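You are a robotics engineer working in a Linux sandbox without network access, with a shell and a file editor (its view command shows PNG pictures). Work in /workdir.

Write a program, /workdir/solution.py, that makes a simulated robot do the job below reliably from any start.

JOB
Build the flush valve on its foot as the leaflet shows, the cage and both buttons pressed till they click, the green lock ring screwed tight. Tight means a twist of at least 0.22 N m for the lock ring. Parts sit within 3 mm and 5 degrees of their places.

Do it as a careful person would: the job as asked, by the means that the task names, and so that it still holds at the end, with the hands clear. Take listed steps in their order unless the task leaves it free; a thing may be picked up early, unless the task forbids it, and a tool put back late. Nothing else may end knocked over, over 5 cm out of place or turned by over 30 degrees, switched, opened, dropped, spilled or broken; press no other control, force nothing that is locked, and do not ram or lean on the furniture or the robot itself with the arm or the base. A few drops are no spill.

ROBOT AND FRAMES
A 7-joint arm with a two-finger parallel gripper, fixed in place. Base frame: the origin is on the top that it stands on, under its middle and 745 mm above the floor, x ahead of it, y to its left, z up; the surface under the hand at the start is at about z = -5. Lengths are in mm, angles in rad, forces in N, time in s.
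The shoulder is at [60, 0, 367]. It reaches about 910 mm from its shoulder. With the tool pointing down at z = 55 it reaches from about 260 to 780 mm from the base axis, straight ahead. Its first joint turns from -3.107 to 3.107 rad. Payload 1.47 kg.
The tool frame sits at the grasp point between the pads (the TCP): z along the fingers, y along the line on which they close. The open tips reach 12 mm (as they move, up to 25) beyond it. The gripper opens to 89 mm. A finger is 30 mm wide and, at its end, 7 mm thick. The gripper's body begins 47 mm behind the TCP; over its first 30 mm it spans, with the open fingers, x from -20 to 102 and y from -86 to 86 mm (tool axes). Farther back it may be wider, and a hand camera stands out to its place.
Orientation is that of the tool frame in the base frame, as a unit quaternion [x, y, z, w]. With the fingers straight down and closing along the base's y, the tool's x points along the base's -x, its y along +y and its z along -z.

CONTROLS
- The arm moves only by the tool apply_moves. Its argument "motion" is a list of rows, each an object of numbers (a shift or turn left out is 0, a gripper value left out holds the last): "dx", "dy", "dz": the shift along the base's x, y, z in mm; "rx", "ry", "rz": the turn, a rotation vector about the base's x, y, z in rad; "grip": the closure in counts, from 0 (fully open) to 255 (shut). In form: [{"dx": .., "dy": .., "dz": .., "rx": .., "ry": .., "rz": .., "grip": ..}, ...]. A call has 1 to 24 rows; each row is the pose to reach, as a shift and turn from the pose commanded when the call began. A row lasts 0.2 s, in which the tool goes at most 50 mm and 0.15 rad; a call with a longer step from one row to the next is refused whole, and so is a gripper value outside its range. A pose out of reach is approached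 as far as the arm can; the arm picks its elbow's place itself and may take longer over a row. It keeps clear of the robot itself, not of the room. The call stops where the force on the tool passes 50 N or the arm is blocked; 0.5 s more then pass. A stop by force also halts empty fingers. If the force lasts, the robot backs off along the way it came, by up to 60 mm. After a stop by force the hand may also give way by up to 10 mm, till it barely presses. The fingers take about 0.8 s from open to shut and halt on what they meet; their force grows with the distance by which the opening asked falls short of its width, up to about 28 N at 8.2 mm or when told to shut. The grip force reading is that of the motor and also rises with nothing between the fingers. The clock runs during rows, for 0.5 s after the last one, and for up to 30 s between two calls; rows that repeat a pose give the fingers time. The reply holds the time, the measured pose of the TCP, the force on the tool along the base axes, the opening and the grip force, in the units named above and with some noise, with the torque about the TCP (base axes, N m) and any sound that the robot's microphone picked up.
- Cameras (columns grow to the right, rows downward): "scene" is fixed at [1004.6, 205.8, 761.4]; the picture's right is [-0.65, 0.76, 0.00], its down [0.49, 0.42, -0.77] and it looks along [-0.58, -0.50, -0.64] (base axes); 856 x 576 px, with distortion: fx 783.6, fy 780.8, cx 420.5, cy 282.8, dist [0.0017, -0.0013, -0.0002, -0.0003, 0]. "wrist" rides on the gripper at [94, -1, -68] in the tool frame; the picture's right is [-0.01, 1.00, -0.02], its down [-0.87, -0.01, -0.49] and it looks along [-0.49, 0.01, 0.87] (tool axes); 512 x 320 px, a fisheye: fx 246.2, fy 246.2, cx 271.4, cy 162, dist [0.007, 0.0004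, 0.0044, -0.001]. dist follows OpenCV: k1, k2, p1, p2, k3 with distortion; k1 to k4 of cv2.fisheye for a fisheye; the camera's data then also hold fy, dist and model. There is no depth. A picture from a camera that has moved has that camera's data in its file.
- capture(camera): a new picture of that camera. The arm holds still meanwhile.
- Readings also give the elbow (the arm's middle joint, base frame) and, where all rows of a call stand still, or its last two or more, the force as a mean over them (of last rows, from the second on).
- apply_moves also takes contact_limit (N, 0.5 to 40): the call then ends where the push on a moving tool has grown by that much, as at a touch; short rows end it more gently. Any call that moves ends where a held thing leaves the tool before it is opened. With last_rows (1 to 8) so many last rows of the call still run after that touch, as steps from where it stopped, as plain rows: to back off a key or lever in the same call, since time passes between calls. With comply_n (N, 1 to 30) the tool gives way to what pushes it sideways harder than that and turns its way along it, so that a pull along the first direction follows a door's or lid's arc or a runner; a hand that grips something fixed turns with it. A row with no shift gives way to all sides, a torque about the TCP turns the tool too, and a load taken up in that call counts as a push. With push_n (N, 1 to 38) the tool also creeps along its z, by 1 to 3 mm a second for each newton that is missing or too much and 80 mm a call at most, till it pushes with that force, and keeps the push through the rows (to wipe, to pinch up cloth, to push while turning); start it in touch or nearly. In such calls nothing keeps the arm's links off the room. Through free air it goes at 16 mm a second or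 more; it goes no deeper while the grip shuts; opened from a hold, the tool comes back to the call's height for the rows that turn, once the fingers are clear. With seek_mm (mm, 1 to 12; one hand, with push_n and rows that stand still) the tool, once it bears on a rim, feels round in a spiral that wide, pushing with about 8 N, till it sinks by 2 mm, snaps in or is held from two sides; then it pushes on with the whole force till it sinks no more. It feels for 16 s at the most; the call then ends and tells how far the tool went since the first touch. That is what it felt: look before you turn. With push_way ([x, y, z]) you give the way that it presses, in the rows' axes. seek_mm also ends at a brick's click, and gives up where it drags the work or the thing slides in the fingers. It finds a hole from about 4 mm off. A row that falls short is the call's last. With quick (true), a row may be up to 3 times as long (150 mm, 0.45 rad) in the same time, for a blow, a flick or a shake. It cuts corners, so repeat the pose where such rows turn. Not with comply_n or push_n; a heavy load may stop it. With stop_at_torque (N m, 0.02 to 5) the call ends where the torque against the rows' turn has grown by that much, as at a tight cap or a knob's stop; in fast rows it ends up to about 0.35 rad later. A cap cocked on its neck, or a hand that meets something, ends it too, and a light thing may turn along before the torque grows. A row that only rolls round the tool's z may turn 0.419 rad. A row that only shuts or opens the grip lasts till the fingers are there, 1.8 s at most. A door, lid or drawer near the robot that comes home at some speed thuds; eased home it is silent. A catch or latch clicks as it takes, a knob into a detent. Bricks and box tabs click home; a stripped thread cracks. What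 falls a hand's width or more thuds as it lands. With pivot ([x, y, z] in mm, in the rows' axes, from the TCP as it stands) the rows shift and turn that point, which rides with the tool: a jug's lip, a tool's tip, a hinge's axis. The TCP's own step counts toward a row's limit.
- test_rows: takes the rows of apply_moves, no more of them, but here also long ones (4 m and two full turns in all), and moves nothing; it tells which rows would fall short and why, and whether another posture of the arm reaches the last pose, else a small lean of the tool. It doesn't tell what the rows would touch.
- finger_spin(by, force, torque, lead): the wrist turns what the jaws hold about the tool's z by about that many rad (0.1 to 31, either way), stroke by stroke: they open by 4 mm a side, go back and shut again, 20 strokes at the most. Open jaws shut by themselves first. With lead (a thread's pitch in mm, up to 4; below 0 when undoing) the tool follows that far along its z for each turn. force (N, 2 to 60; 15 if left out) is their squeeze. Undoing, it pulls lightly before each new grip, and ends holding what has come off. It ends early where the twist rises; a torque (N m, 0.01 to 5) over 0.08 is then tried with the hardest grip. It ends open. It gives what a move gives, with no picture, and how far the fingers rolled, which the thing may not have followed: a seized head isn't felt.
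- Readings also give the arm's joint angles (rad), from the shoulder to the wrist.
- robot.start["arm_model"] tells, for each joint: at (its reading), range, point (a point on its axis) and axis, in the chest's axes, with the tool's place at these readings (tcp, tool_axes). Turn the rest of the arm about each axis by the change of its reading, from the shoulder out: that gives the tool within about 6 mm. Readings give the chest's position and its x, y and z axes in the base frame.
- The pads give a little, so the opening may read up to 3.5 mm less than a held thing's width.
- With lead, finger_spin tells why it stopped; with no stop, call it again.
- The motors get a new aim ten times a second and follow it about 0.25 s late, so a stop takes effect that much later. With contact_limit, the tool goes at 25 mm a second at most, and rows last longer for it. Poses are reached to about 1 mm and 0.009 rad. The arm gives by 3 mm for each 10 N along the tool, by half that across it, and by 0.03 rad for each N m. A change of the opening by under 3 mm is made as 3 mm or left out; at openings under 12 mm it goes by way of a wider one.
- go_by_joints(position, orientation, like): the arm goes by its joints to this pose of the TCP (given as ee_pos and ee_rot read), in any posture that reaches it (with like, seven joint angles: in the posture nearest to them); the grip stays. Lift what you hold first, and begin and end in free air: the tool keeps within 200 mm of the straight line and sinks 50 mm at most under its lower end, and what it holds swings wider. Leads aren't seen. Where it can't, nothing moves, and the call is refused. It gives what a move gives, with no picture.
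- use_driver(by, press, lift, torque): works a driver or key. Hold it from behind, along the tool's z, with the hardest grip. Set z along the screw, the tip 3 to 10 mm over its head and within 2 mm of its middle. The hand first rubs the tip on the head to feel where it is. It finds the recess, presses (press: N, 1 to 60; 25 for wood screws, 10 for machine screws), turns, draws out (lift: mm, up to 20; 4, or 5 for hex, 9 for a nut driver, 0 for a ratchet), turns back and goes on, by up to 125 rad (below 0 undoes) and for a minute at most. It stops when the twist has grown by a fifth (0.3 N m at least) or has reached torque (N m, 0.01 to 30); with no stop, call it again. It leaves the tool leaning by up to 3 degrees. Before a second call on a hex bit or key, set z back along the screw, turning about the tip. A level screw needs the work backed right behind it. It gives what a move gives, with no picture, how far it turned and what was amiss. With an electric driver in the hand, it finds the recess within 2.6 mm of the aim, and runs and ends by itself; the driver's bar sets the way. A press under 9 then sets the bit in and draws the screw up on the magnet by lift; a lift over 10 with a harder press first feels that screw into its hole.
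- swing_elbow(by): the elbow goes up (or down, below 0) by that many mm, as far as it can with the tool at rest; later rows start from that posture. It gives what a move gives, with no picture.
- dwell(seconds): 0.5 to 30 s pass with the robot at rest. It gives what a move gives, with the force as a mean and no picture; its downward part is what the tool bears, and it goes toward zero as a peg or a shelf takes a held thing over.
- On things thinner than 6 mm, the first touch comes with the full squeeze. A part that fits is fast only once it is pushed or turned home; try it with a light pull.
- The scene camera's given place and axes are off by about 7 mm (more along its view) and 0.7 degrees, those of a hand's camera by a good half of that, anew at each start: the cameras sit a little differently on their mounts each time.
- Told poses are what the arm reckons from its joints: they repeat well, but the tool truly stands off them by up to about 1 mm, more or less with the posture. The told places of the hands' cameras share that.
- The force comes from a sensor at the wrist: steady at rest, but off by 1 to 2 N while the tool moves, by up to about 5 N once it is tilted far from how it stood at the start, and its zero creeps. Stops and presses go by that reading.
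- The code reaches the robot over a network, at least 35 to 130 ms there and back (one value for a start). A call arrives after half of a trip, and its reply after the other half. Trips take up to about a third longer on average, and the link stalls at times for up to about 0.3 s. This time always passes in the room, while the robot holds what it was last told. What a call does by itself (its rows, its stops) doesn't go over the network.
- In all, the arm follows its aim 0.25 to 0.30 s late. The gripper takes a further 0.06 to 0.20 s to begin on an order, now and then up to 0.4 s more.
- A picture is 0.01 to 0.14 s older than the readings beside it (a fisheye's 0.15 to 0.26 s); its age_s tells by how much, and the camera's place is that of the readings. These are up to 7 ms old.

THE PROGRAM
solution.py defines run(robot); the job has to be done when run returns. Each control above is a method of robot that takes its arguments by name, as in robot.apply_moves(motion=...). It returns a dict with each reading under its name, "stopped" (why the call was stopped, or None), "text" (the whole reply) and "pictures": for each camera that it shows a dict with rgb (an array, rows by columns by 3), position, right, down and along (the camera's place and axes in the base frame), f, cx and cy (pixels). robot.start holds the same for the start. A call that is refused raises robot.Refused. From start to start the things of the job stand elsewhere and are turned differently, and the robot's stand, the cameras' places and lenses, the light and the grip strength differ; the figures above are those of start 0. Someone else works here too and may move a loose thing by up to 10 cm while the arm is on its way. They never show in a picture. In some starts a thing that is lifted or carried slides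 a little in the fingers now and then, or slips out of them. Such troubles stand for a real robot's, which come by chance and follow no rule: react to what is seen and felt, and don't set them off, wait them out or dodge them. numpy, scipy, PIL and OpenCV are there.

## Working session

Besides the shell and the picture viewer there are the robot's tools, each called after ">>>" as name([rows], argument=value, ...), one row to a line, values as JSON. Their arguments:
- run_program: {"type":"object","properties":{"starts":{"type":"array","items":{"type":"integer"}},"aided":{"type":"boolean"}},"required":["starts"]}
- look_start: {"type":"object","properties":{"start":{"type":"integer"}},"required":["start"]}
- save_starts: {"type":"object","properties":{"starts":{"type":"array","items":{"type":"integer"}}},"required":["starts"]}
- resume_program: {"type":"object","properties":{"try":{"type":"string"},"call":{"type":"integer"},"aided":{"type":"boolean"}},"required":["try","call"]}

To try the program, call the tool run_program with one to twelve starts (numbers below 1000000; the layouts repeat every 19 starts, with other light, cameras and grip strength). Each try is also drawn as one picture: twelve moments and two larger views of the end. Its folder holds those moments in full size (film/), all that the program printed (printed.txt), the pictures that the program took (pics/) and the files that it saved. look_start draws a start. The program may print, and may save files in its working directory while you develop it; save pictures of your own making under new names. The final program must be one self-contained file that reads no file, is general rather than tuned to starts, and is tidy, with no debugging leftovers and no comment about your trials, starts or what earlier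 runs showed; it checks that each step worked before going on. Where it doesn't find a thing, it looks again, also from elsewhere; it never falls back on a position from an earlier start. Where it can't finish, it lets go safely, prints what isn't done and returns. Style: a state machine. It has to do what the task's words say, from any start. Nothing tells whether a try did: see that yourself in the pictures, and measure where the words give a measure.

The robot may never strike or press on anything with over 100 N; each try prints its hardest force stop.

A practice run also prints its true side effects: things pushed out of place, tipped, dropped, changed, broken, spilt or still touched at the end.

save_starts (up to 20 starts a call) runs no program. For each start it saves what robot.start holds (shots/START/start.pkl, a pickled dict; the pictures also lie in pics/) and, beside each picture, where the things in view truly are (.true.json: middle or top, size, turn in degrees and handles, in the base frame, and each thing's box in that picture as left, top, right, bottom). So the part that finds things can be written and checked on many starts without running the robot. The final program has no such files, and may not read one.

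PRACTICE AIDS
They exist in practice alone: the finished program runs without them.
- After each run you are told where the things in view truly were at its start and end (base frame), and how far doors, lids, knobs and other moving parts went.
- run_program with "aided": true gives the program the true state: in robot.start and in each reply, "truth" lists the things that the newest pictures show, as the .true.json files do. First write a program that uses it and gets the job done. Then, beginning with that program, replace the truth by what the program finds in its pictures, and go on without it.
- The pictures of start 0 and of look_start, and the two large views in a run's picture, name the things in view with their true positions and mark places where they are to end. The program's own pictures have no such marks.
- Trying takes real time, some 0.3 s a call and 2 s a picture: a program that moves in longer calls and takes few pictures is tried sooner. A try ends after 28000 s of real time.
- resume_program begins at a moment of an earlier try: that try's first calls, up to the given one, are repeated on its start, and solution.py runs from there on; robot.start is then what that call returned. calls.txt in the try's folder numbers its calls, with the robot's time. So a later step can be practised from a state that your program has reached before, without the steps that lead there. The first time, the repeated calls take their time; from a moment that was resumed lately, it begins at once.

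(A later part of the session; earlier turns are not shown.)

View /workdir/runs/002_start4/film.png

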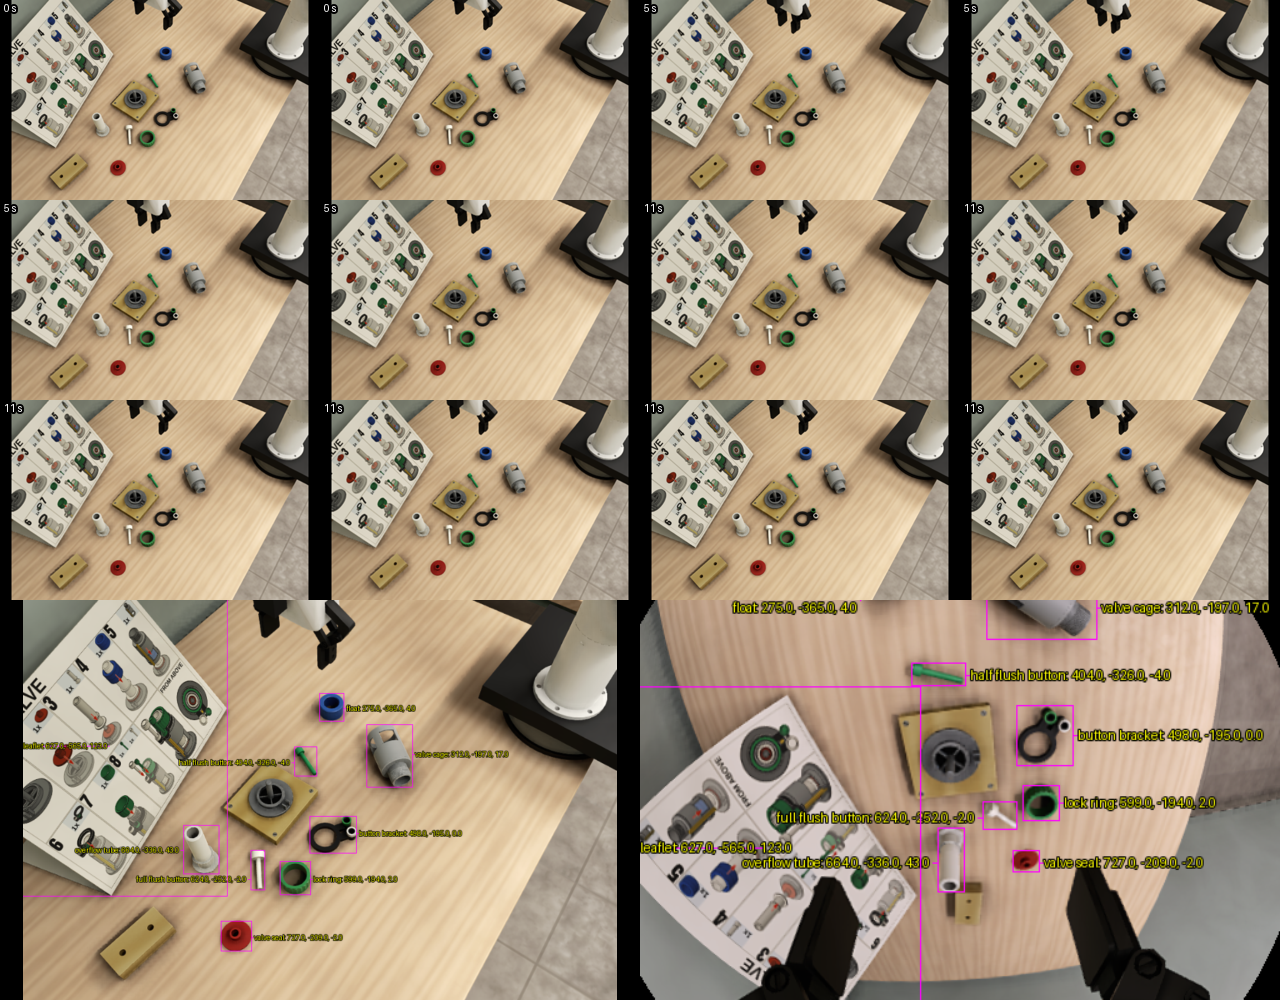

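```bash
mkdir -p /workdir/dev && cd /workdir
cat > dev/base.py <<'E'
import numpy as np, cv2, pickle
from scipy.spatial.transform import Rotation as Rot
UP=np.array([0,0,1.])
def unit(v):
    v=np.asarray(v,float); return v/(np.linalg.norm(v,axis=-1,keepdims=True)+1e-12)
def rot(v): return cv2.Rodrigues(np.asarray(v,float))[0]
def rotvec(R): return Rot.from_matrix(R).as_rotvec()
def pose(p=(0,0,0),R=None):
    T=np.eye(4); T[:3,3]=p
    if R is not None: T[:3,:3]=R
    return T
def down(az):
    c,s=np.cos(az),np.sin(az)
    return np.array([[c,s,0],[s,-c,0],[0,0,-1.]])
def app(T,P): return P@T[:3,:3].T+T[:3,3]
inv=np.linalg.inv
class Arm:
    def __init__(s,robot):
        s.r=robot; s.take(robot.start); s.cmd=s.T.copy(); s.shots=[]
    def take(s,r):
        s.last=r; s.T=pose(r['ee_pos'],Rot.from_quat(r['ee_rot']).as_matrix()); s.q=np.array(r['joint angles'])
        if r['stopped']: print('STOP',r['stopped']); s.cmd=s.T.copy()
        return r
    def rows(s,T,step=40,turn=.14):
        d=T[:3,3]-s.cmd[:3,3]; w=rotvec(T[:3,:3]@s.cmd[:3,:3].T)
        n=max(1,int(np.ceil(max(np.linalg.norm(d)/step,np.linalg.norm(w)/turn))))
        return [dict(zip(('dx','dy','dz','rx','ry','rz'),map(float,np.r_[d,w]*k/n))) for k in range(1,n+1)]
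    def move(s,T,step=40,turn=.14,**kw):
        while True:
            rows=s.rows(T,step,turn); more=len(rows)>24; rows=rows[:24]
            v=np.array(list(rows[-1].values()))
            s.cmd=pose(s.cmd[:3,3]+v[:3],rot(v[3:])@s.cmd[:3,:3])
            r=s.take(s.r.apply_moves(motion=rows,**kw))
            if r['stopped'] or not more: return r
    def grip(s,g): return s.take(s.r.apply_moves(motion=[{'grip':g}]))
    def joints(s,T,like=None):
        kw={} if like is None else {'like':[float(x) for x in like]}
        r=s.take(s.r.go_by_joints(position=T[:3,3].tolist(),orientation=Rot.from_matrix(T[:3,:3]).as_quat().tolist(),**kw))
        if not r['stopped']: s.cmd=T.copy()
        return r
    def shot(s,tag,cam='wrist'):
        r=s.r.capture(camera=cam); p=r['pictures'][cam]
        s.shots.append(dict(tag=tag,pic=p,T=s.T.copy(),q=s.q,opening=s.last['opening'],truth=r.get('truth'))); pickle.dump(s.shots,open('shots.pkl','wb')); return r
class Kin:
    def __init__(s,start):
        m=start['arm_model']; o=np.array([0,0,367.])
        s.q0=np.array(m['at']); s.lo,s.hi=np.array(m['range']).T
        s.pt=np.array(m['point'])+o; s.ax=unit(m['axis']); s.T0=pose(np.array(m['tcp'])+o,np.array(m['tool_axes']).T)
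        s.K=np.array([np.cross(np.eye(3),a) for a in s.ax])
    def fk(s,q):
        q=np.atleast_2d(q); n=len(q); R=np.tile(np.eye(3),(n,1,1)); t=np.zeros((n,3)); P=[];A=[]
        for j in range(7):
            P.append(R@s.pt[j]+t); A.append(R@s.ax[j]); d=(q[:,j]-s.q0[j])[:,None,None]
            R=R@(np.eye(3)+np.sin(d)*s.K[j]+(1-np.cos(d))*(s.K[j]@s.K[j])); t=P[-1]-R@s.pt[j]
        T=np.tile(np.eye(4),(n,1,1)); T[:,:3,:3]=R@s.T0[:3,:3]; T[:,:3,3]=R@s.T0[:3,3]+t
        return T,np.stack(P,1),np.stack(A,1)
    def ik(s,T,q,it=60,w=np.array([1,1,.3,1,1,1,1.])):
        T=T.reshape(-1,4,4); q=np.array(np.broadcast_to(q,(len(T),7)),float)
        for _ in range(it):
            F,P,A=s.fk(q); e=np.c_[(T[:,:3,3]-F[:,:3,3])/300,Rot.from_matrix(T[:,:3,:3]@F[:,:3,:3].transpose(0,2,1)).as_rotvec()]
            J=np.concatenate([np.cross(A,F[:,None,:3,3]-P)/300,A],2).transpose(0,2,1)*w
            dq=w*(J.transpose(0,2,1)@np.linalg.solve(J@J.transpose(0,2,1)+1e-3*np.eye(6),e[...,None]))[...,0]
            dq/=np.maximum(1,abs(dq).max(1,keepdims=True)/.4); q+=dq
            q[:,6]=(q[:,6]+np.pi)%(2*np.pi)-np.pi; q[:,:6]=np.clip(q[:,:6],s.lo[:6],s.hi[:6])
        return q,np.linalg.norm(e,axis=1)
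    def solve(s,T):
        az=np.arctan2(T[1,3],T[0,3]-60)
        q,e=s.ik(T,[az,.2,0,1.9,0,1.1,0]); return q[0],e[0]
E
python3 - <<'E'
import sys; sys.path.insert(0,'/workdir/dev')
from base import *
np.set_printoptions(precision=2,suppress=True)
S=[pickle.load(open(f'/workdir/shots/{i}/start.pkl','rb')) for i in range(20)]
k=Kin(S[0])
for s in S:
    T,P,A=k.fk(s['joint angles']); p=s['pictures']['wrist']
    Tt=pose(s['ee_pos'],Rot.from_quat(s['ee_rot']).as_matrix()); C=inv(Tt)@pose(p['position'],np.c_[p['right'],p['down'],p['along']])
    print(np.array(s['joint angles']),T[0,:3,3]-s['ee_pos'],C[:3,3],C[:3,2],p['f'],p['cx'],p['cy'],p['rgb'].shape,p['model'],s['pictures']['scene']['rgb'].shape, s['pictures']['scene'].get('dist'))
T,P,A=k.fk(np.zeros(7)); print(T,P,A)
E
```

```text
[-0.89 -0.54  0.26  2.64  0.15  1.04  2.39] [-0.39  0.13 -0.25] [ 93.73   0.19 -66.51] [-0.49  0.01  0.87] 246.2 271.4 162.0 (320, 512, 3) fisheye (576, 856, 3) [ 0. -0. -0. -0.  0.]
[ 1.23 -1.07 -0.96  2.32 -0.81  1.61 -2.56] [0.13 0.21 0.52] [ 86.91   3.13 -61.1 ] [-0.58 -0.05  0.81] 242.4 247.1 166.5 (320, 512, 3) fisheye (576, 856, 3) [ 0.04 -0.    0.   -0.    0.  ]
[-1.47  0.14 -0.07  2.01  0.01  0.99  1.6 ] [ 0.3  -0.22  0.32] [ 91.2    5.16 -60.52] [-0.57 -0.02  0.82] 236.0 260.0 169.6 (320, 512, 3) fisheye (576, 856, 3) [ 0.04 -0.01 -0.    0.    0.  ]
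[-0.6  -0.43  0.09  2.32  0.04  1.25  2.61] [ 0.22  0.41 -0.08] [ 83.2   5.4 -60.3] [-0.54  0.05  0.84] 249.9 255.5 161.3 (320, 512, 3) fisheye (576, 856, 3) [ 0.03 -0.01  0.   -0.    0.  ]
[-0.74 -0.01  0.01  2.07  0.    1.08  2.42] [-0.43  0.12  0.12] [ 90.3   4.9 -60.7] [-0.54 -0.06  0.84] 254.6 247.0 159.3 (320, 512, 3) fisheye (576, 856, 3) [ 0.01 -0.02  0.   -0.    0.  ]
[-1.   -0.48  0.08  2.6   0.04  1.03  2.19] [ 0.26 -0.29  0.55] [ 93.3   -0.71 -61.7 ] [-0.49 -0.04  0.87] 247.3 250.7 151.0 (320, 512, 3) fisheye (576, 856, 3) [ 0.   -0.01 -0.   -0.    0.  ]
[-0.27 -0.13 -0.39  2.07 -0.05  1.19  2.5 ] [ 0.28 -0.21  0.5 ] [ 88.7    0.18 -62.2 ] [-0.55 -0.04  0.84] 268.3 246.3 159.9 (320, 512, 3) fisheye (576, 856, 3) [ 0.01  0.   -0.   -0.    0.  ]
[ 0.97 -0.02  0.11  2.05  0.    1.11 -2.07] [-0.08 -0.26 -0.83] [ 89.9   6.6 -61.9] [-0.48 -0.06  0.88] 264.9 253.2 154.8 (320, 512, 3) fisheye (576, 856, 3) [ 0.04 -0.01  0.   -0.    0.  ]
[-0.86  0.04 -0.    2.05  0.    1.05  2.28] [-0.13  0.08 -0.14] [ 91.7  -3.8 -60.2] [-0.54  0.05  0.84] 252.7 250.9 162.0 (320, 512, 3) fisheye (576, 856, 3) [ 0.07 -0.   -0.   -0.    0.  ]
[-1.55  0.69  1.81  2.03 -0.68  1.37 -2.65] [-0.05 -0.44 -0.27] [ 86.92  -4.07 -61.73] [-0.53 -0.02  0.85] 254.4 251.5 163.6 (320, 512, 3) fisheye (576, 856, 3) [ 0.03 -0.01 -0.    0.    0.  ]
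[-1.69 -0.29  0.1   2.43  0.03  1.    1.53] [0.04 0.36 0.11] [ 91.3   5.4 -65. ] [-0.55  0.03  0.83] 264.6 264.3 150.7 (320, 512, 3) fisheye (576, 856, 3) [ 0.05  0.    0.   -0.    0.  ]
[ 1.55  0.23  0.1   1.88 -0.02  1.04 -1.48] [-1.44 -0.43 -0.61] [ 85.81   3.73 -61.4 ] [-0.55  0.02  0.84] 256.1 247.4 164.2 (320, 512, 3) fisheye (576, 856, 3) [ 0.04 -0.02 -0.    0.    0.  ]
[-0.92 -0.21  0.52  2.3   0.12  1.03  2.66] [-0.77 -0.15 -0.48] [ 90.5   0.3 -65.5] [-0.49 -0.02  0.87] 231.3 257.3 163.7 (320, 512, 3) fisheye (576, 856, 3) [ 0.05 -0.01  0.   -0.    0.  ]
[-1.52 -0.21  0.08  2.15  0.02  1.2   1.7 ] [-0.33  0.31 -0.52] [ 92.9   1.9 -61.7] [-0.59  0.05  0.81] 243.4 259.0 153.7 (320, 512, 3) fisheye (576, 856, 3) [ 0.03 -0.02  0.   -0.    0.  ]
[-1.47  0.09  0.92  2.12 -0.08  0.97  2.63] [-0.24  0.17 -0.7 ] [ 94.09   4.46 -64.41] [-0.56  0.06  0.82] 255.1 256.0 161.7 (320, 512, 3) fisheye (576, 856, 3) [ 0.07 -0.02 -0.   -0.    0.  ]
[ 1.43 -0.62 -1.28  2.33 -0.67  1.12 -2.6 ] [-0.34  0.53 -0.41] [ 87.7   2.5 -61.4] [-0.51 -0.07  0.86] 247.1 258.7 168.2 (320, 512, 3) fisheye (576, 856, 3) [0.05 0.   0.   0.   0.  ]
[ 0.82 -0.24  0.1   2.23  0.03  1.15 -2.23] [-0.17  0.05  0.07] [ 92.4   1.9 -65.4] [-0.46  0.03  0.89] 245.7 256.2 163.2 (320, 512, 3) fisheye (576, 856, 3) [0.02 0.   0.   0.   0.  ]
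[ 1.27 -0.78 -0.7   2.42 -0.48  1.38 -2.32] [ 0.34 -0.36  0.35] [ 88.2   -0.55 -63.4 ] [-0.51  0.05  0.86] 247.0 264.9 157.5 (320, 512, 3) fisheye (576, 856, 3) [ 0.04 -0.01  0.   -0.    0.  ]
[-1.02  0.02 -0.01  2.17  0.    0.95  2.11] [ 0.2   0.49 -0.06] [ 87.1   1.6 -62.2] [-0.47  0.04  0.88] 226.1 261.9 156.6 (320, 512, 3) fisheye (576, 856, 3) [ 0.04 -0.02  0.    0.    0.  ]
[-0.79 -0.17  0.12  2.3   0.02  1.01  2.46] [0.08 0.27 0.2 ] [ 90.9   3.2 -63. ] [-0.58 -0.05  0.81] 230.2 263.0 163.5 (320, 512, 3) fisheye (576, 856, 3) [ 0.06 -0.03  0.    0.    0.  ]
[[[  -1.      0.      0.    -40.86]
  [  -0.     -1.      0.      0.03]
  [   0.      0.      1.   1249.21]
  [   0.      0.      0.      1.  ]]] [[[  60.      0.    367.  ]
  [  60.      0.    367.  ]
  [  60.05    0.01  660.04]
  [ 112.54   -0.01  659.97]
  [  35.11    0.04 1002.41]
  [  35.11    0.04 1002.41]
  [ -40.87    0.03 1099.41]]] [[[ 0.  0.  1.]
  [-0.  1.  0.]
  [ 0.  0.  1.]
  [-0.  1. -0.]
  [ 0.  0.  1.]
  [-0.  1.  0.]
  [ 0.  0.  1.]]]
```

```bash
cd /workdir && cat >> dev/base.py <<'E'
class View:
    def __init__(s,p,T=None):
        s.rgb=p['rgb']; s.f=np.array([p['f'],p.get('fy',p['f'])]); s.c=np.array([p['cx'],p['cy']]); s.k=np.array(p['dist']); s.fish=p['model']=='fisheye'
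        u,_,v=np.linalg.svd(np.c_[p['right'],p['down'],p['along']]); s.T=pose(p['position'],u@v) if T is None else T
    def project(s,P,T=None):
        T=s.T if T is None else T
        Q=(np.asarray(P,float)-T[:3,3])@T[:3,:3]; k=s.k
        if s.fish:
            r=np.hypot(Q[...,0],Q[...,1])+1e-9; t=np.arctan2(r,Q[...,2]); t2=t*t
            m=Q[...,:2]*(t*(1+t2*(k[0]+t2*(k[1]+t2*(k[2]+t2*k[3]))))/r)[...,None]
        else:
            z=np.maximum(Q[...,2],1); x,y=Q[...,0]/z,Q[...,1]/z; r2=x*x+y*y; g=1+r2*(k[0]+r2*(k[1]+r2*k[4]))
            m=np.stack([x*g+2*k[2]*x*y+k[3]*(r2+2*x*x),y*g+k[2]*(r2+2*y*y)+2*k[3]*x*y],-1)
        return m*s.f+s.c
    def rays(s,uv):
        uv=np.asarray(uv,float).reshape(-1,1,2); K=np.array([[s.f[0],0,s.c[0]],[0,s.f[1],s.c[1]],[0,0,1]])
        m=(cv2.fisheye.undistortPoints(uv,K,s.k) if s.fish else cv2.undistortPoints(uv,K,s.k))[:,0]
        return unit(np.c_[m,np.ones(len(m))])@s.T[:3,:3].T
    def onplane(s,uv,z):
        d=s.rays(uv); return s.T[:3,3]+d*((z-s.T[2,3])/d[:,2])[:,None]
E
python3 - <<'E'
import sys; sys.path.insert(0,'/workdir/dev')
from base import *
px={0:(437,314),1:(364,290),2:(428,279),3:(510,375),4:(357,285),5:(495,374),6:(321,298),7:(511,322),8:(347,322),9:(383,284),10:(411,300),11:(338,290),12:(335,313),13:(392,326),14:(426,307),15:(490,317),16:(378,313),17:(492,240),18:(391,316),19:(406,286)}
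out={}
for i,u in px.items():
    s=pickle.load(open(f'/workdir/shots/{i}/start.pkl','rb')); v=View(s['pictures']['scene'])
    out[i]=v.onplane(u,12)[0,:2].round().tolist()
print(out); open('/workdir/dev/feet.py','w').write('FEET='+repr(out))
E
cat > solution.py <<'E'
import sys; sys.path.insert(0,'/workdir/dev')
from base import *
from feet import FEET
def run(robot):
    a=Arm(robot); k=Kin(robot.start)
    tr={t['name']:t for t in robot.start['truth']}
    x=tr['valve seal']['centre'][0]
    if x==391: tg=['button bracket','lock ring','half flush button','overflow tube']
    if x==744: tg=['valve cage','full flush button']
    if x==729: tg=['foot']; tr['foot']={'centre':FEET[15]+[25]}
    if x==539: tg=['float','valve seal']
    for n in tg:
        c=np.array(tr[n]['centre']); az0=np.arctan2(c[1],c[0]-60)
        dist={'overflow tube':120,'valve cage':90,'foot':95}.get(n,65)
        for az,tilt in [(-2.4,0),(-2.4,.5),(-1.2,-.4),(-1.2,.4),(0,0),(0,-.5),(1.2,0),(1.2,.5),(2.4,.55),(2.4,0)]:
            if n=='foot' and az<0 and tilt>0: tilt=.2
            R=down(az0+az)@rot([0,-tilt,0]); T=pose(c-R@[35,0,dist],R)
            q,e=k.solve(T)
            if e>.005: print('skip',n,az,tilt); continue
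            H=a.cmd.copy(); H[2,3]=max(H[2,3],230); a.move(H)
            H=T.copy(); H[2,3]=230
            try: a.joints(H,k.ik(H,q)[0][0])
            except robot.Refused as ex: print(ex); continue
            a.move(T); a.take(robot.dwell(seconds=.5))
            print(n,az,tilt,(a.T[:3,3]-T[:3,3]).round(1),rotvec(a.T[:3,:3]@R.T).round(4),a.q,q.round(2))
            a.shot(n)
        a.shot(n,'scene')
    H=a.cmd.copy(); H[2,3]=300; a.move(H)
E
```

```text
{0: [361.0, -312.0], 1: [294.0, -233.0], 2: [344.0, -330.0], 3: [306.0, -529.0], 4: [505.0, -333.0], 5: [603.0, -65.0], 6: [291.0, -271.0], 7: [532.0, 68.0], 8: [558.0, -233.0], 9: [349.0, -202.0], 10: [244.0, -357.0], 11: [344.0, 365.0], 12: [345.0, -92.0], 13: [327.0, -191.0], 14: [237.0, -313.0], 15: [365.0, -271.0], 16: [469.0, 198.0], 17: [321.0, -188.0], 18: [394.0, -140.0], 19: [343.0, -308.0]}
```

>>> run_program(starts=[14,16,15,6], aided=true)

```text
start 14: the program ran to its end; ended at 247 s after 196 calls; force stops 0; side effects: none; picture: runs/003_start14/film.png
truly, at the start (base frame, mm): valve seal middle [391.0, -375.0, 3.0], turned 17.0 degrees; overflow tube middle [578.0, -213.0, 48.0], turned -82.0 degrees; float middle [96.0, -452.0, 9.0], turned -68.0 degrees; button bracket middle [299.0, -107.0, 5.0], turned 129.0 degrees; valve cage middle [100.0, -370.0, 22.0], turned -80.0 degrees; lock ring middle [435.0, -135.0, 7.0], turned 9.0 degrees; full flush button middle [477.0, -437.0, 3.0], turned -26.0 degrees; half flush button middle [456.0, -258.0, 1.0], turned -34.0 degrees; button stand middle [550.0, -302.0, 8.0], turned 171.0 degrees; leaflet middle [299.0, -597.0, 128.0], turned -178.0 degrees
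truly, at the end (base frame, mm): valve seal middle [391.0, -375.0, 3.0], turned 17.0 degrees; overflow tube middle [578.0, -213.0, 48.0], turned -82.0 degrees; float middle [96.0, -452.0, 9.0], turned -68.0 degrees; button bracket middle [299.0, -107.0, 5.0], turned 129.0 degrees; valve cage middle [100.0, -370.0, 22.0], turned -80.0 degrees; lock ring middle [435.0, -135.0, 7.0], turned 9.0 degrees; full flush button middle [477.0, -437.0, 3.0], turned -26.0 degrees; half flush button middle [456.0, -258.0, 1.0], turned -34.0 degrees; button stand middle [550.0, -302.0, 8.0], turned 171.0 degrees
  3.440e-01
 -2.000e-03] [-0.58  0.44  0.    2.35  0.    0.34  0.  ]
half flush button 0 -0.5 [ 0.1  0.2 -0.2] [ 0.0016  0.002  -0.0001] [-0.581  0.632  0.003  2.702  0.    -0.689 -0.003] [-0.58  0.63 -0.    2.7  -0.   -0.69  0.  ]
half flush button 1.2 0 [0.1 0.1 0.2] [-0.0013 -0.0025 -0.0006] [-0.654  0.489  0.005  2.269 -0.005  0.382 -1.265] [-0.68  0.49  0.03  2.26 -0.03  0.39 -1.25]
half flush button 1.2 0.5 [-0.3  0.2  0.2] [-0.0014  0.0002 -0.0036] [-0.4    0.634 -0.014  1.957 -0.543  0.902 -0.616] [-0.42  0.63  0.01  1.96 -0.56  0.91 -0.61]
half flush button 2.4 0.55 [ 0.1 -0.   0.2] [ 0.0035 -0.0041 -0.0015] [-0.428  0.468 -0.103  2.306 -1.648  0.339 -0.747] [-0.5   0.47 -0.03  2.31 -1.66  0.37 -0.76]
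half flush button 2.4 0 [-0.   0.2  0.1] [-0.0016  0.0012 -0.0008] [-0.677  0.569  0.049  2.115 -0.065  0.459 -2.4  ] [-0.69  0.57  0.06  2.11 -0.08  0.46 -2.39]
overflow tube -2.4 0 [-0.4  0.1  0.2] [0.002  0.0003 0.0045] [-0.298  0.574 -0.061  1.723  0.047  0.846  2.405] [-0.3   0.57 -0.06  1.72  0.04  0.84  2.41]
overflow tube -2.4 0.5 [-0.3 -0.2  0. ] [-0.001   0.001   0.0011] [-0.49   0.342  0.009  2.182  0.958  0.445  1.461] [-0.47  0.34 -0.01  2.18  0.97  0.45  1.45]
overflow tube -1.2 -0.4 [-0.   0.1 -0.3] [-0.0001 -0.0025 -0.0004] [-0.045  0.476 -0.099  2.004 -0.565  0.696  1.904] [-0.09  0.48 -0.05  2.   -0.6   0.71  1.92]
overflow tube -1.2 0.4 [-0.1  0.2  0.1] [ 0.0042 -0.0022  0.0016] [-0.531  0.649 -0.014  1.583  0.393  1.15   0.84 ] [-0.53  0.65 -0.01  1.58  0.39  1.15  0.84]
overflow tube 0 0 [-0.2  0.5  0.3] [ 0.      0.     -0.0004] [-3.930e-01  3.960e-01  3.000e-03  2.011e+00 -2.000e-03  7.350e-01
  2.000e-03] [-0.39  0.4   0.    2.01 -0.    0.74  0.  ]
overflow tube 0 -0.5 [-0.5  0.2 -0.1] [-0.001  -0.0026  0.0014] [-0.382  0.29  -0.01   2.627 -0.012 -0.278  0.01 ] [-0.39  0.29 -0.    2.62 -0.   -0.27  0.  ]
overflow tube 1.2 0 [-0.3  0.  -0.2] [ 0.0008 -0.0018 -0.0043] [-0.492  0.463  0.045  1.906 -0.026  0.773 -1.239] [-0.47  0.46  0.02  1.91 -0.02  0.77 -1.25]
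overflow tube 1.2 0.5 [ 0.3 -0.1 -0.2] [0.0044 0.0035 0.0015] [-0.192  0.73   0.003  1.468 -0.436  1.264 -0.799] [-0.2   0.73  0.01  1.47 -0.45  1.26 -0.79]
overflow tube 2.4 0.55 [-0.1  0.2  0. ] [-0.0011 -0.0013 -0.002 ] [-0.276  0.337 -0.005  2.199 -1.096  0.456 -1.316] [-0.29  0.34  0.01  2.2  -1.1   0.46 -1.32]
overflow tube 2.4 0 [ 0.  -0.2  0. ] [ 0.0006 -0.0028  0.0029] [-0.496  0.576  0.075  1.724 -0.054  0.843 -2.409] [-0.48  0.57  0.06  1.73 -0.04  0.84 -2.41]

start 16: the program ran to its end; ended at 136 s after 103 calls; force stops 0; side effects: none; picture: runs/003_start16/film.png
truly, at the start (base frame, mm): valve seal middle [744.0, 91.0, 4.0], turned 153.0 degrees; overflow tube middle [479.0, 102.0, 49.0], turned -33.0 degrees; float middle [592.0, 124.0, 10.0], turned -19.0 degrees; button bracket middle [228.0, 224.0, 6.0], turned 52.0 degrees; valve cage middle [390.0, 379.0, 23.0], turned 49.0 degrees; lock ring middle [339.0, 180.0, 8.0], turned -77.0 degrees; full flush button middle [618.0, 293.0, 4.0], turned 103.0 degrees; half flush button middle [738.0, 253.0, 3.0], turned 17.0 degrees
truly, at the end (base frame, mm): valve seal middle [744.0, 91.0, 4.0], turned 153.0 degrees; overflow tube middle [479.0, 102.0, 49.0], turned -33.0 degrees; float middle [592.0, 124.0, 10.0], turned -19.0 degrees; button bracket middle [228.0, 224.0, 6.0], turned 52.0 degrees; valve cage middle [390.0, 379.0, 23.0], turned 49.0 degrees; lock ring middle [339.0, 180.0, 8.0], turned -77.0 degrees; full flush button middle [618.0, 293.0, 4.0], turned 103.0 degrees; half flush button middle [738.0, 253.0, 3.0], turned 17.0 degrees; button stand middle [818.0, 189.0, 9.0], turned -133.0 degrees
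  0.051  2.253 -0.028  0.517  0.019] [ 0.85  0.37 -0.    2.25 -0.    0.51  0.  ]
valve cage 0 -0.5 [-0.3 -0.3 -0.3] [-0.0009  0.0001 -0.0011] [ 8.550e-01  4.420e-01  2.000e-03  2.719e+00  5.000e-03 -5.180e-01
 -3.000e-03] [ 0.85  0.44  0.    2.72  0.   -0.52 -0.  ]
valve cage 1.2 0 [-0.3  0.1  0.3] [-0.0034  0.0021  0.0005] [ 0.724  0.433  0.065  2.157 -0.052  0.557 -1.229] [ 0.76  0.43  0.02  2.16 -0.02  0.55 -1.25]
valve cage 1.2 0.5 [ 0.1 -0.2 -0.2] [ 0.0012 -0.0015  0.0005] [ 1.019  0.621  0.024  1.817 -0.508  1.042 -0.679] [ 1.03  0.62  0.01  1.81 -0.5   1.04 -0.69]
valve cage 2.4 0.55 [-0.2 -0.6 -0.3] [-0.0004 -0.0017 -0.0007] [ 0.972  0.37  -0.047  2.309 -1.401  0.382 -1.007] [ 0.94  0.37 -0.01  2.31 -1.41  0.39 -1.01]
valve cage 2.4 0 [ 0.2 -0.4  0.2] [ 0.002   0.0001 -0.0048] [ 0.73   0.524  0.082  2.005 -0.07   0.614 -2.393] [ 0.75  0.52  0.06  2.   -0.05  0.62 -2.41]
full flush button -2.4 0 [-0.5 -0.3  0.3] [-0.0016 -0.0012  0.0031] [ 0.579  0.984 -0.084  1.316  0.091  0.845  2.384] [ 0.57  0.99 -0.07  1.31  0.08  0.85  2.39]
full flush button -2.4 0.5 [ 0.1 -0.4  0.9] [0.0007 0.0016 0.    ] [0.349 0.773 0.11  1.787 0.901 0.36  1.511] [ 0.45  0.77 -0.    1.77  1.02  0.41  1.45]
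full flush button -1.2 -0.4 [-0.2 -0.1 -0.1] [ 0.0009  0.004  -0.001 ] [ 0.78   0.876 -0.134  1.639 -0.503  0.632  1.82 ] [ 0.74  0.87 -0.09  1.64 -0.56  0.64  1.86]
full flush button -1.2 0.4 [-0.2 -0.3  0.1] [ 0.0008 -0.0005  0.0011] [0.367 1.025 0.017 1.215 0.377 1.122 0.888] [ 0.38  1.03 -0.01  1.21  0.4   1.13  0.88]
full flush button 0 0 [-0.3 -0.1  0.1] [ 0.      0.     -0.0008] [ 0.466  0.791  0.019  1.679 -0.023  0.672  0.014] [ 0.48  0.79 -0.    1.68 -0.    0.67  0.  ]
full flush button 0 -0.5 [-0.6 -0.3 -0.5] [ 0.0038 -0.001   0.0012] [ 0.485  0.756 -0.01   2.189 -0.037 -0.305  0.035] [ 0.48  0.75  0.    2.19  0.   -0.3  -0.  ]
full flush button 1.2 0 [0.2 0.1 0.4] [ 0.0045 -0.004  -0.0024] [ 0.374  0.857  0.07   1.555 -0.077  0.728 -1.206] [ 0.4   0.86  0.03  1.55 -0.04  0.73 -1.23]
full flush button 1.2 0.5 [ 0.6 -0.1  0.4] [-0.0009 -0.0009 -0.0015] [ 0.628  1.107  0.003  1.073 -0.457  1.258 -0.843] [ 0.63  1.11  0.01  1.07 -0.46  1.26 -0.84]
full flush button 2.4 0.55 [0.3 0.6 0.8] [-0.0002 -0.0016 -0.0004] [ 0.62   0.77  -0.101  1.796 -1.066  0.37  -1.351] [ 0.54  0.77 -0.01  1.79 -1.15  0.42 -1.31]
full flush button 2.4 0 [0.4 0.3 0.9] [ 0.      0.     -0.0025] [ 0.367  0.988  0.115  1.311 -0.127  0.85  -2.367] [ 0.4   0.99  0.07  1.31 -0.08  0.85 -2.39]

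start 15: the program ran to its end; ended at 63 s after 52 calls; force stops 0; side effects: none; picture: runs/003_start15/film.png
truly, at the start (base frame, mm): valve seal middle [729.0, -462.0, 4.0], turned -116.0 degrees; overflow tube middle [658.0, -215.0, 49.0], turned 34.0 degrees; float middle [598.0, -229.0, 11.0], turned 161.0 degrees; button bracket middle [477.0, -108.0, 7.0], turned 171.0 degrees; valve cage middle [163.0, -265.0, 24.0], turned 176.0 degrees; lock ring middle [22.0, -281.0, 9.0], turned -6.0 degrees; full flush button middle [644.0, -425.0, 5.0], turned -31.0 degrees; half flush button middle [716.0, -382.0, 3.0], turned 86.0 degrees
truly, at the end (base frame, mm): valve seal middle [729.0, -462.0, 4.0], turned -116.0 degrees; overflow tube middle [658.0, -215.0, 49.0], turned 34.0 degrees; float middle [598.0, -229.0, 11.0], turned 161.0 degrees; button bracket middle [477.0, -108.0, 7.0], turned 171.0 degrees; valve cage middle [163.0, -265.0, 24.0], turned 176.0 degrees; lock ring middle [22.0, -281.0, 9.0], turned -6.0 degrees; full flush button middle [644.0, -425.0, 5.0], turned -31.0 degrees; half flush button middle [716.0, -382.0, 3.0], turned 86.0 degrees; leaflet middle [333.0, -549.0, 129.0], turned 175.0 degrees; button stand middle [610.0, -326.0, 10.0], turned -138.0 degrees
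foot -2.4 0 [-0.1  0.1 -0.3] [-0.002  -0.      0.0008] [-0.344  0.293 -0.311  2.381  0.187  0.487  2.32 ] [-0.63  0.28 -0.04  2.38  0.02  0.48  2.44]
foot -2.4 0.2 [0.1 0.3 0.1] [0.0002 0.0036 0.003 ] [-0.654  0.192 -0.04   2.539  0.49   0.291  1.967] [-0.68  0.19 -0.02  2.54  0.49  0.29  1.97]
foot -1.2 -0.4 [-0.   0.3  0.3] [-0.0004  0.0017 -0.0015] [-0.377  0.264 -0.066  2.503 -0.878  0.506  2.29 ] [-0.42  0.26 -0.02  2.5  -0.89  0.51  2.3 ]
foot -1.2 0.2 [-0.4 -0.7  0. ] [-0.0034 -0.0024  0.0012] [-0.496  0.234 -0.251  2.414  0.429  0.62   0.817] [-0.74  0.23 -0.01  2.42  0.33  0.6   0.89]
foot 0 0 [-0.2  0.4 -0.1] [ 0.003  -0.0033 -0.0037] [-0.672  0.131 -0.051  2.606  0.024  0.407 -0.017] [-0.73  0.13  0.    2.6   0.    0.41 -0.  ]
foot 0 -0.5 [ 0.2  0.2 -0.3] [-0.0023 -0.001  -0.0022] [-0.744  0.365  0.023  3.021  0.014 -0.745 -0.01 ] [-0.73  0.36 -0.    3.02 -0.   -0.74  0.  ]
foot 1.2 0 [-0.5  0.5  0.4] [-0.0015 -0.0024 -0.0011] [-0.771  0.185 -0.035  2.524  0.019  0.431 -1.295] [-0.82  0.19  0.02  2.52 -0.01  0.43 -1.28]
foot 1.2 0.5 [0.2 0.4 0.3] [-0.0003 -0.0011 -0.0024] [-5.060e-01  3.790e-01 -2.000e-03  2.197e+00 -5.180e-01  9.290e-01
 -5.880e-01] [-0.52  0.38  0.01  2.2  -0.53  0.93 -0.59]
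foot 2.4 0.55 [-0.8  0.4  0. ] [ 0.0007 -0.0013  0.002 ] [-0.576  0.141 -0.052  2.611 -1.569  0.391 -0.81 ] [-0.63  0.14  0.    2.61 -1.57  0.4  -0.81]
foot 2.4 0 [-0.5  0.1 -0.1] [ 0.0015 -0.0013 -0.0009] [-0.792  0.278  0.01   2.382  0.     0.483 -2.456] [-0.82  0.28  0.04  2.38 -0.02  0.48 -2.44]

start 6: the program ran to its end; ended at 120 s after 97 calls; force stops 0; side effects: none; picture: runs/003_start6/film.png
truly, at the start (base frame, mm): valve seal middle [539.0, -203.0, 1.0], turned 139.0 degrees; overflow tube middle [484.0, -282.0, 46.0], turned 95.0 degrees; float middle [312.0, -58.0, 8.0], turned 154.0 degrees; button bracket middle [177.0, -139.0, 4.0], turned 172.0 degrees; valve cage middle [204.0, -272.0, 22.0], turned -33.0 degrees; lock ring middle [409.0, -293.0, 6.0], turned -5.0 degrees; full flush button middle [336.0, -187.0, 2.0], turned 48.0 degrees; half flush button middle [457.0, -163.0, 0.0], turned 64.0 degrees; leaflet middle [232.0, -475.0, 126.0], turned 169.0 degrees; button stand middle [620.0, -362.0, 7.0], turned 121.0 degrees
truly, at the end (base frame, mm): valve seal middle [539.0, -203.0, 1.0], turned 139.0 degrees; overflow tube middle [484.0, -282.0, 46.0], turned 95.0 degrees; float middle [312.0, -58.0, 8.0], turned 154.0 degrees; button bracket middle [177.0, -139.0, 4.0], turned 172.0 degrees; valve cage middle [204.0, -272.0, 22.0], turned -33.0 degrees; lock ring middle [409.0, -293.0, 6.0], turned -5.0 degrees; full flush button middle [336.0, -187.0, 2.0], turned 48.0 degrees; half flush button middle [457.0, -163.0, 0.0], turned 64.0 degrees; button stand middle [620.0, -362.0, 7.0], turned 121.0 degrees
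 [-0.328  0.122 -0.035  2.786  0.716  0.553  0.389] [-0.35  0.12 -0.01  2.79  0.71  0.55  0.39]
float 0 0 [-0.4  0.3 -0.7] [-0.0002 -0.002  -0.0002] [-0.222  0.019 -0.009  3.089 -0.012  0.031  0.01 ] [-0.23  0.02 -0.    3.09 -0.    0.04  0.  ]
it found no way there; nothing moved
float 1.2 0 [ 0.2  0.6 -0.1] [ 0.      0.     -0.0018] [-3.510e-01  6.500e-02 -3.000e-03  3.009e+00  1.400e-02  6.800e-02
 -1.339e+00] [-0.36  0.06 -0.    3.01  0.    0.07 -1.33]
float 1.2 0.5 [-0.2 -0.2  0.1] [ 0.0004 -0.001   0.0017] [ 2.000e-03  1.780e-01  5.000e-03  2.716e+00 -6.910e-01  6.680e-01
 -3.320e-01] [-0.01  0.18  0.02  2.71 -0.69  0.67 -0.33]
float 2.4 0.55 [-0.1  0.1 -0.3] [-0.0056 -0.0011 -0.0038] [ 0.166  0.052 -0.213  2.937 -1.99   0.468 -0.26 ] [-0.08  0.05  0.03  2.94 -2.    0.47 -0.27]
float 2.4 0 [-0.2  0.3  0. ] [0.0009 0.0018 0.003 ] [-0.344  0.134  0.026  2.885 -0.028  0.126 -2.466] [-0.33  0.13  0.01  2.89 -0.02  0.12 -2.47]
valve seal -2.4 0 [-0.1 -0.1  0.2] [ 0.0003 -0.002   0.0011] [-0.295  0.675 -0.065  1.913  0.079  0.555  2.388] [-0.29  0.68 -0.07  1.91  0.08  0.56  2.39]
valve seal -2.4 0.5 [-0.6  0.1  0.2] [-0.0016 -0.0006 -0.001 ] [-0.602  0.562  0.194  2.164  1.33   0.255  1.07 ] [-0.45  0.56  0.02  2.15  1.4   0.33  1.05]
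valve seal -1.2 -0.4 [-0.4  0.1 -0.2] [-0.0014  0.0022 -0.0021] [-0.045  0.642 -0.164  2.093 -0.726  0.459  2.091] [-0.11  0.64 -0.1   2.09 -0.79  0.48  2.13]
valve seal -1.2 0.4 [-0.3 -0.1 -0.3] [-0.0014 -0.0027  0.0006] [-0.52   0.693  0.01   1.836  0.464  0.859  0.738] [-0.5   0.69 -0.01  1.83  0.48  0.87  0.73]
valve seal 0 0 [-0.1 -0.1  0. ] [-0.002   0.0004  0.0002] [-0.389  0.539 -0.01   2.171  0.01   0.431 -0.007] [-0.4   0.54 -0.    2.17 -0.    0.43  0.  ]
valve seal 0 -0.5 [-0.1  0.3  0. ] [ 0.0022 -0.0018  0.0003] [-0.421  0.651  0.023  2.559  0.016 -0.569 -0.021] [-0.4   0.65 -0.    2.56 -0.   -0.57 -0.  ]
valve seal 1.2 0 [-0.2 -0.   0.3] [ 0.0018  0.0008 -0.0017] [-0.496  0.59   0.03   2.075 -0.037  0.48  -1.237] [-0.5   0.59  0.03  2.08 -0.04  0.48 -1.24]
valve seal 1.2 0.5 [-0.3  0.2  0.3] [ 0.0005  0.0002 -0.0003] [-0.22   0.747 -0.026  1.751 -0.499  0.974 -0.689] [-0.25  0.75  0.01  1.74 -0.53  0.99 -0.67]
valve seal 2.4 0.55 [-0.3 -0.3  0.1] [0.0001 0.0012 0.0007] [-0.232  0.557 -0.134  2.164 -1.477  0.319 -0.923] [-0.33  0.55 -0.03  2.16 -1.51  0.37 -0.92]
valve seal 2.4 0 [0.2 0.1 0.3] [ 0.      0.     -0.0036] [-0.506  0.675  0.065  1.911 -0.077  0.557 -2.386] [-0.51  0.68  0.07  1.91 -0.08  0.56 -2.39]
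```

```bash
cd /workdir
cat > dev/viz.py <<'E'
from base import *
def virt(v,c,half,n):
    z=unit(np.asarray(c,float)-v.T[:3,3]); x=unit(v.T[:3,0]-z*(z@v.T[:3,0])); y=np.cross(z,x)
    if not v.fish: pass
    elif y[2]>0: x,y=-x,-y
    g=(np.arange(n)+.5-n/2)*2*half/n
    P=np.asarray(c,float)+g[None,:,None]*x+g[:,None,None]*y
    uv=v.project(P).astype(np.float32)
    im=cv2.remap(v.rgb[:,:,::-1].copy(),uv[...,0],uv[...,1],cv2.INTER_CUBIC)
    d=np.linalg.norm(c-v.T[:3,3])
    def f(Q):
        Q=Q-v.T[:3,3]; return np.stack([Q@x,Q@y],-1)*(d/(Q@z))[...,None]*n/2/half+n/2-.5
    return im,f
def sheet(ims,w,name):
    while len(ims)%w: ims=ims+[ims[0]*0]
    cv2.imwrite(name,np.vstack([np.hstack(ims[i:i+w]) for i in range(0,len(ims),w)]))
E
cd dev; python3 - <<'E'
from viz import *
def go(run,tag,half,c=None,n=400,sel=None):
    S=[s for s in pickle.load(open(f'../runs/003_start{run}/shots.pkl','rb')) if s['tag']==tag and s['pic']['model']=='fisheye']
    if c is None: c=[t['centre'] for t in S[0]['truth'] if t['name']==tag][0]
    if sel: S=[S[i] for i in sel]
    return [virt(View(s['pic']),np.array(c),half,n)[0] for s in S]
sheet(go(15,'foot',60,[365,-271,25],sel=[0,1,2,4,5,7,8,9])+go(16,'valve cage',70,sel=[0,1,2,3,5,7,8,9]),4,'../v/a.png')
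sheet(go(14,'button bracket',50,sel=[1,2,3,7])+go(14,'lock ring',35,sel=[2,3])+go(14,'overflow tube',60,sel=[1,7])+go(14,'half flush button',40,sel=[2,7])+go(16,'full flush button',40,sel=[2,5])+go(6,'float',35,sel=[2,3])+go(6,'valve seal',35,sel=[2,7]),4,'../v/b.png')
E
```

```text
Traceback (most recent call last):
  File "<stdin>", line 8, in <module>
  File "<stdin>", line 5, in go
IndexError: list index out of range
```

View /workdir/v/a.png

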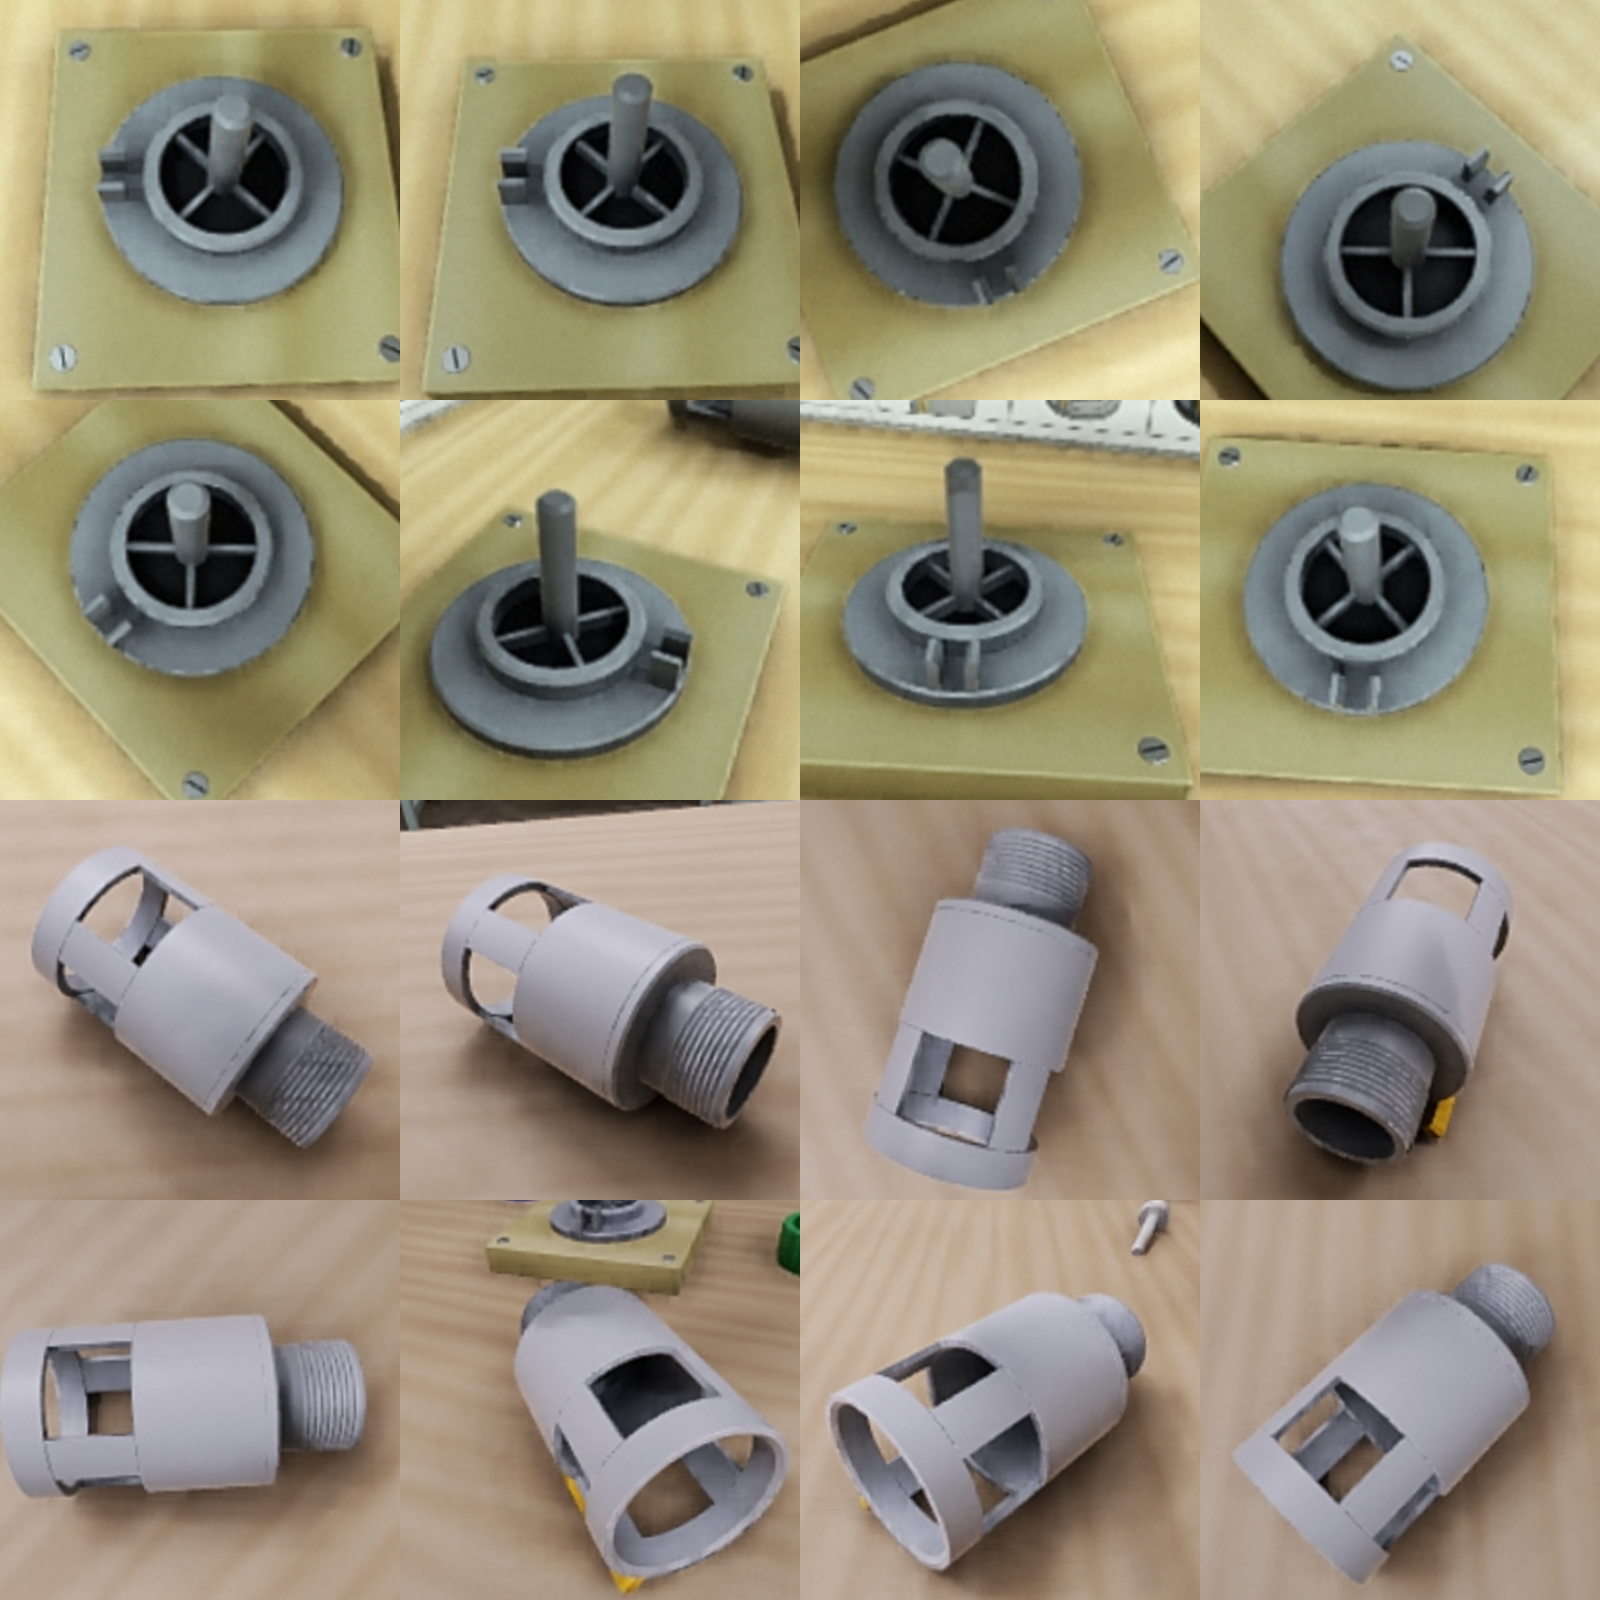

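View /workdir/v/b.png

```text
The path /workdir/v/b.png does not exist. Please provide a valid path.
```

```bash
cd /workdir/dev; python3 - <<'E'
from viz import *
def go(run,tag,half,c=None,n=360,sel=None):
    S=[s for s in pickle.load(open(f'../runs/003_start{run}/shots.pkl','rb')) if s['tag']==tag and s['pic']['model']=='fisheye']
    if c is None: c=[t['centre'] for t in S[0]['truth'] if t['name']==tag][0]
    print(tag,len(S))
    if sel: S=[S[i%len(S)] for i in sel]
    return [virt(View(s['pic']),np.array(c),half,n)[0] for s in S]
sheet(go(14,'button bracket',50,sel=[0,1,2,5])+go(14,'lock ring',35,sel=[2,3])+go(14,'overflow tube',60,sel=[1,7])+go(14,'half flush button',40,sel=[2,7])+go(16,'full flush button',40,sel=[2,5])+go(6,'float',35,sel=[2,3])+go(6,'valve seal',35,sel=[2,7]),4,'../v/b.png')
E
```

```text
button bracket 7
lock ring 10
overflow tube 10
half flush button 10
full flush button 10
float 8
valve seal 10
```

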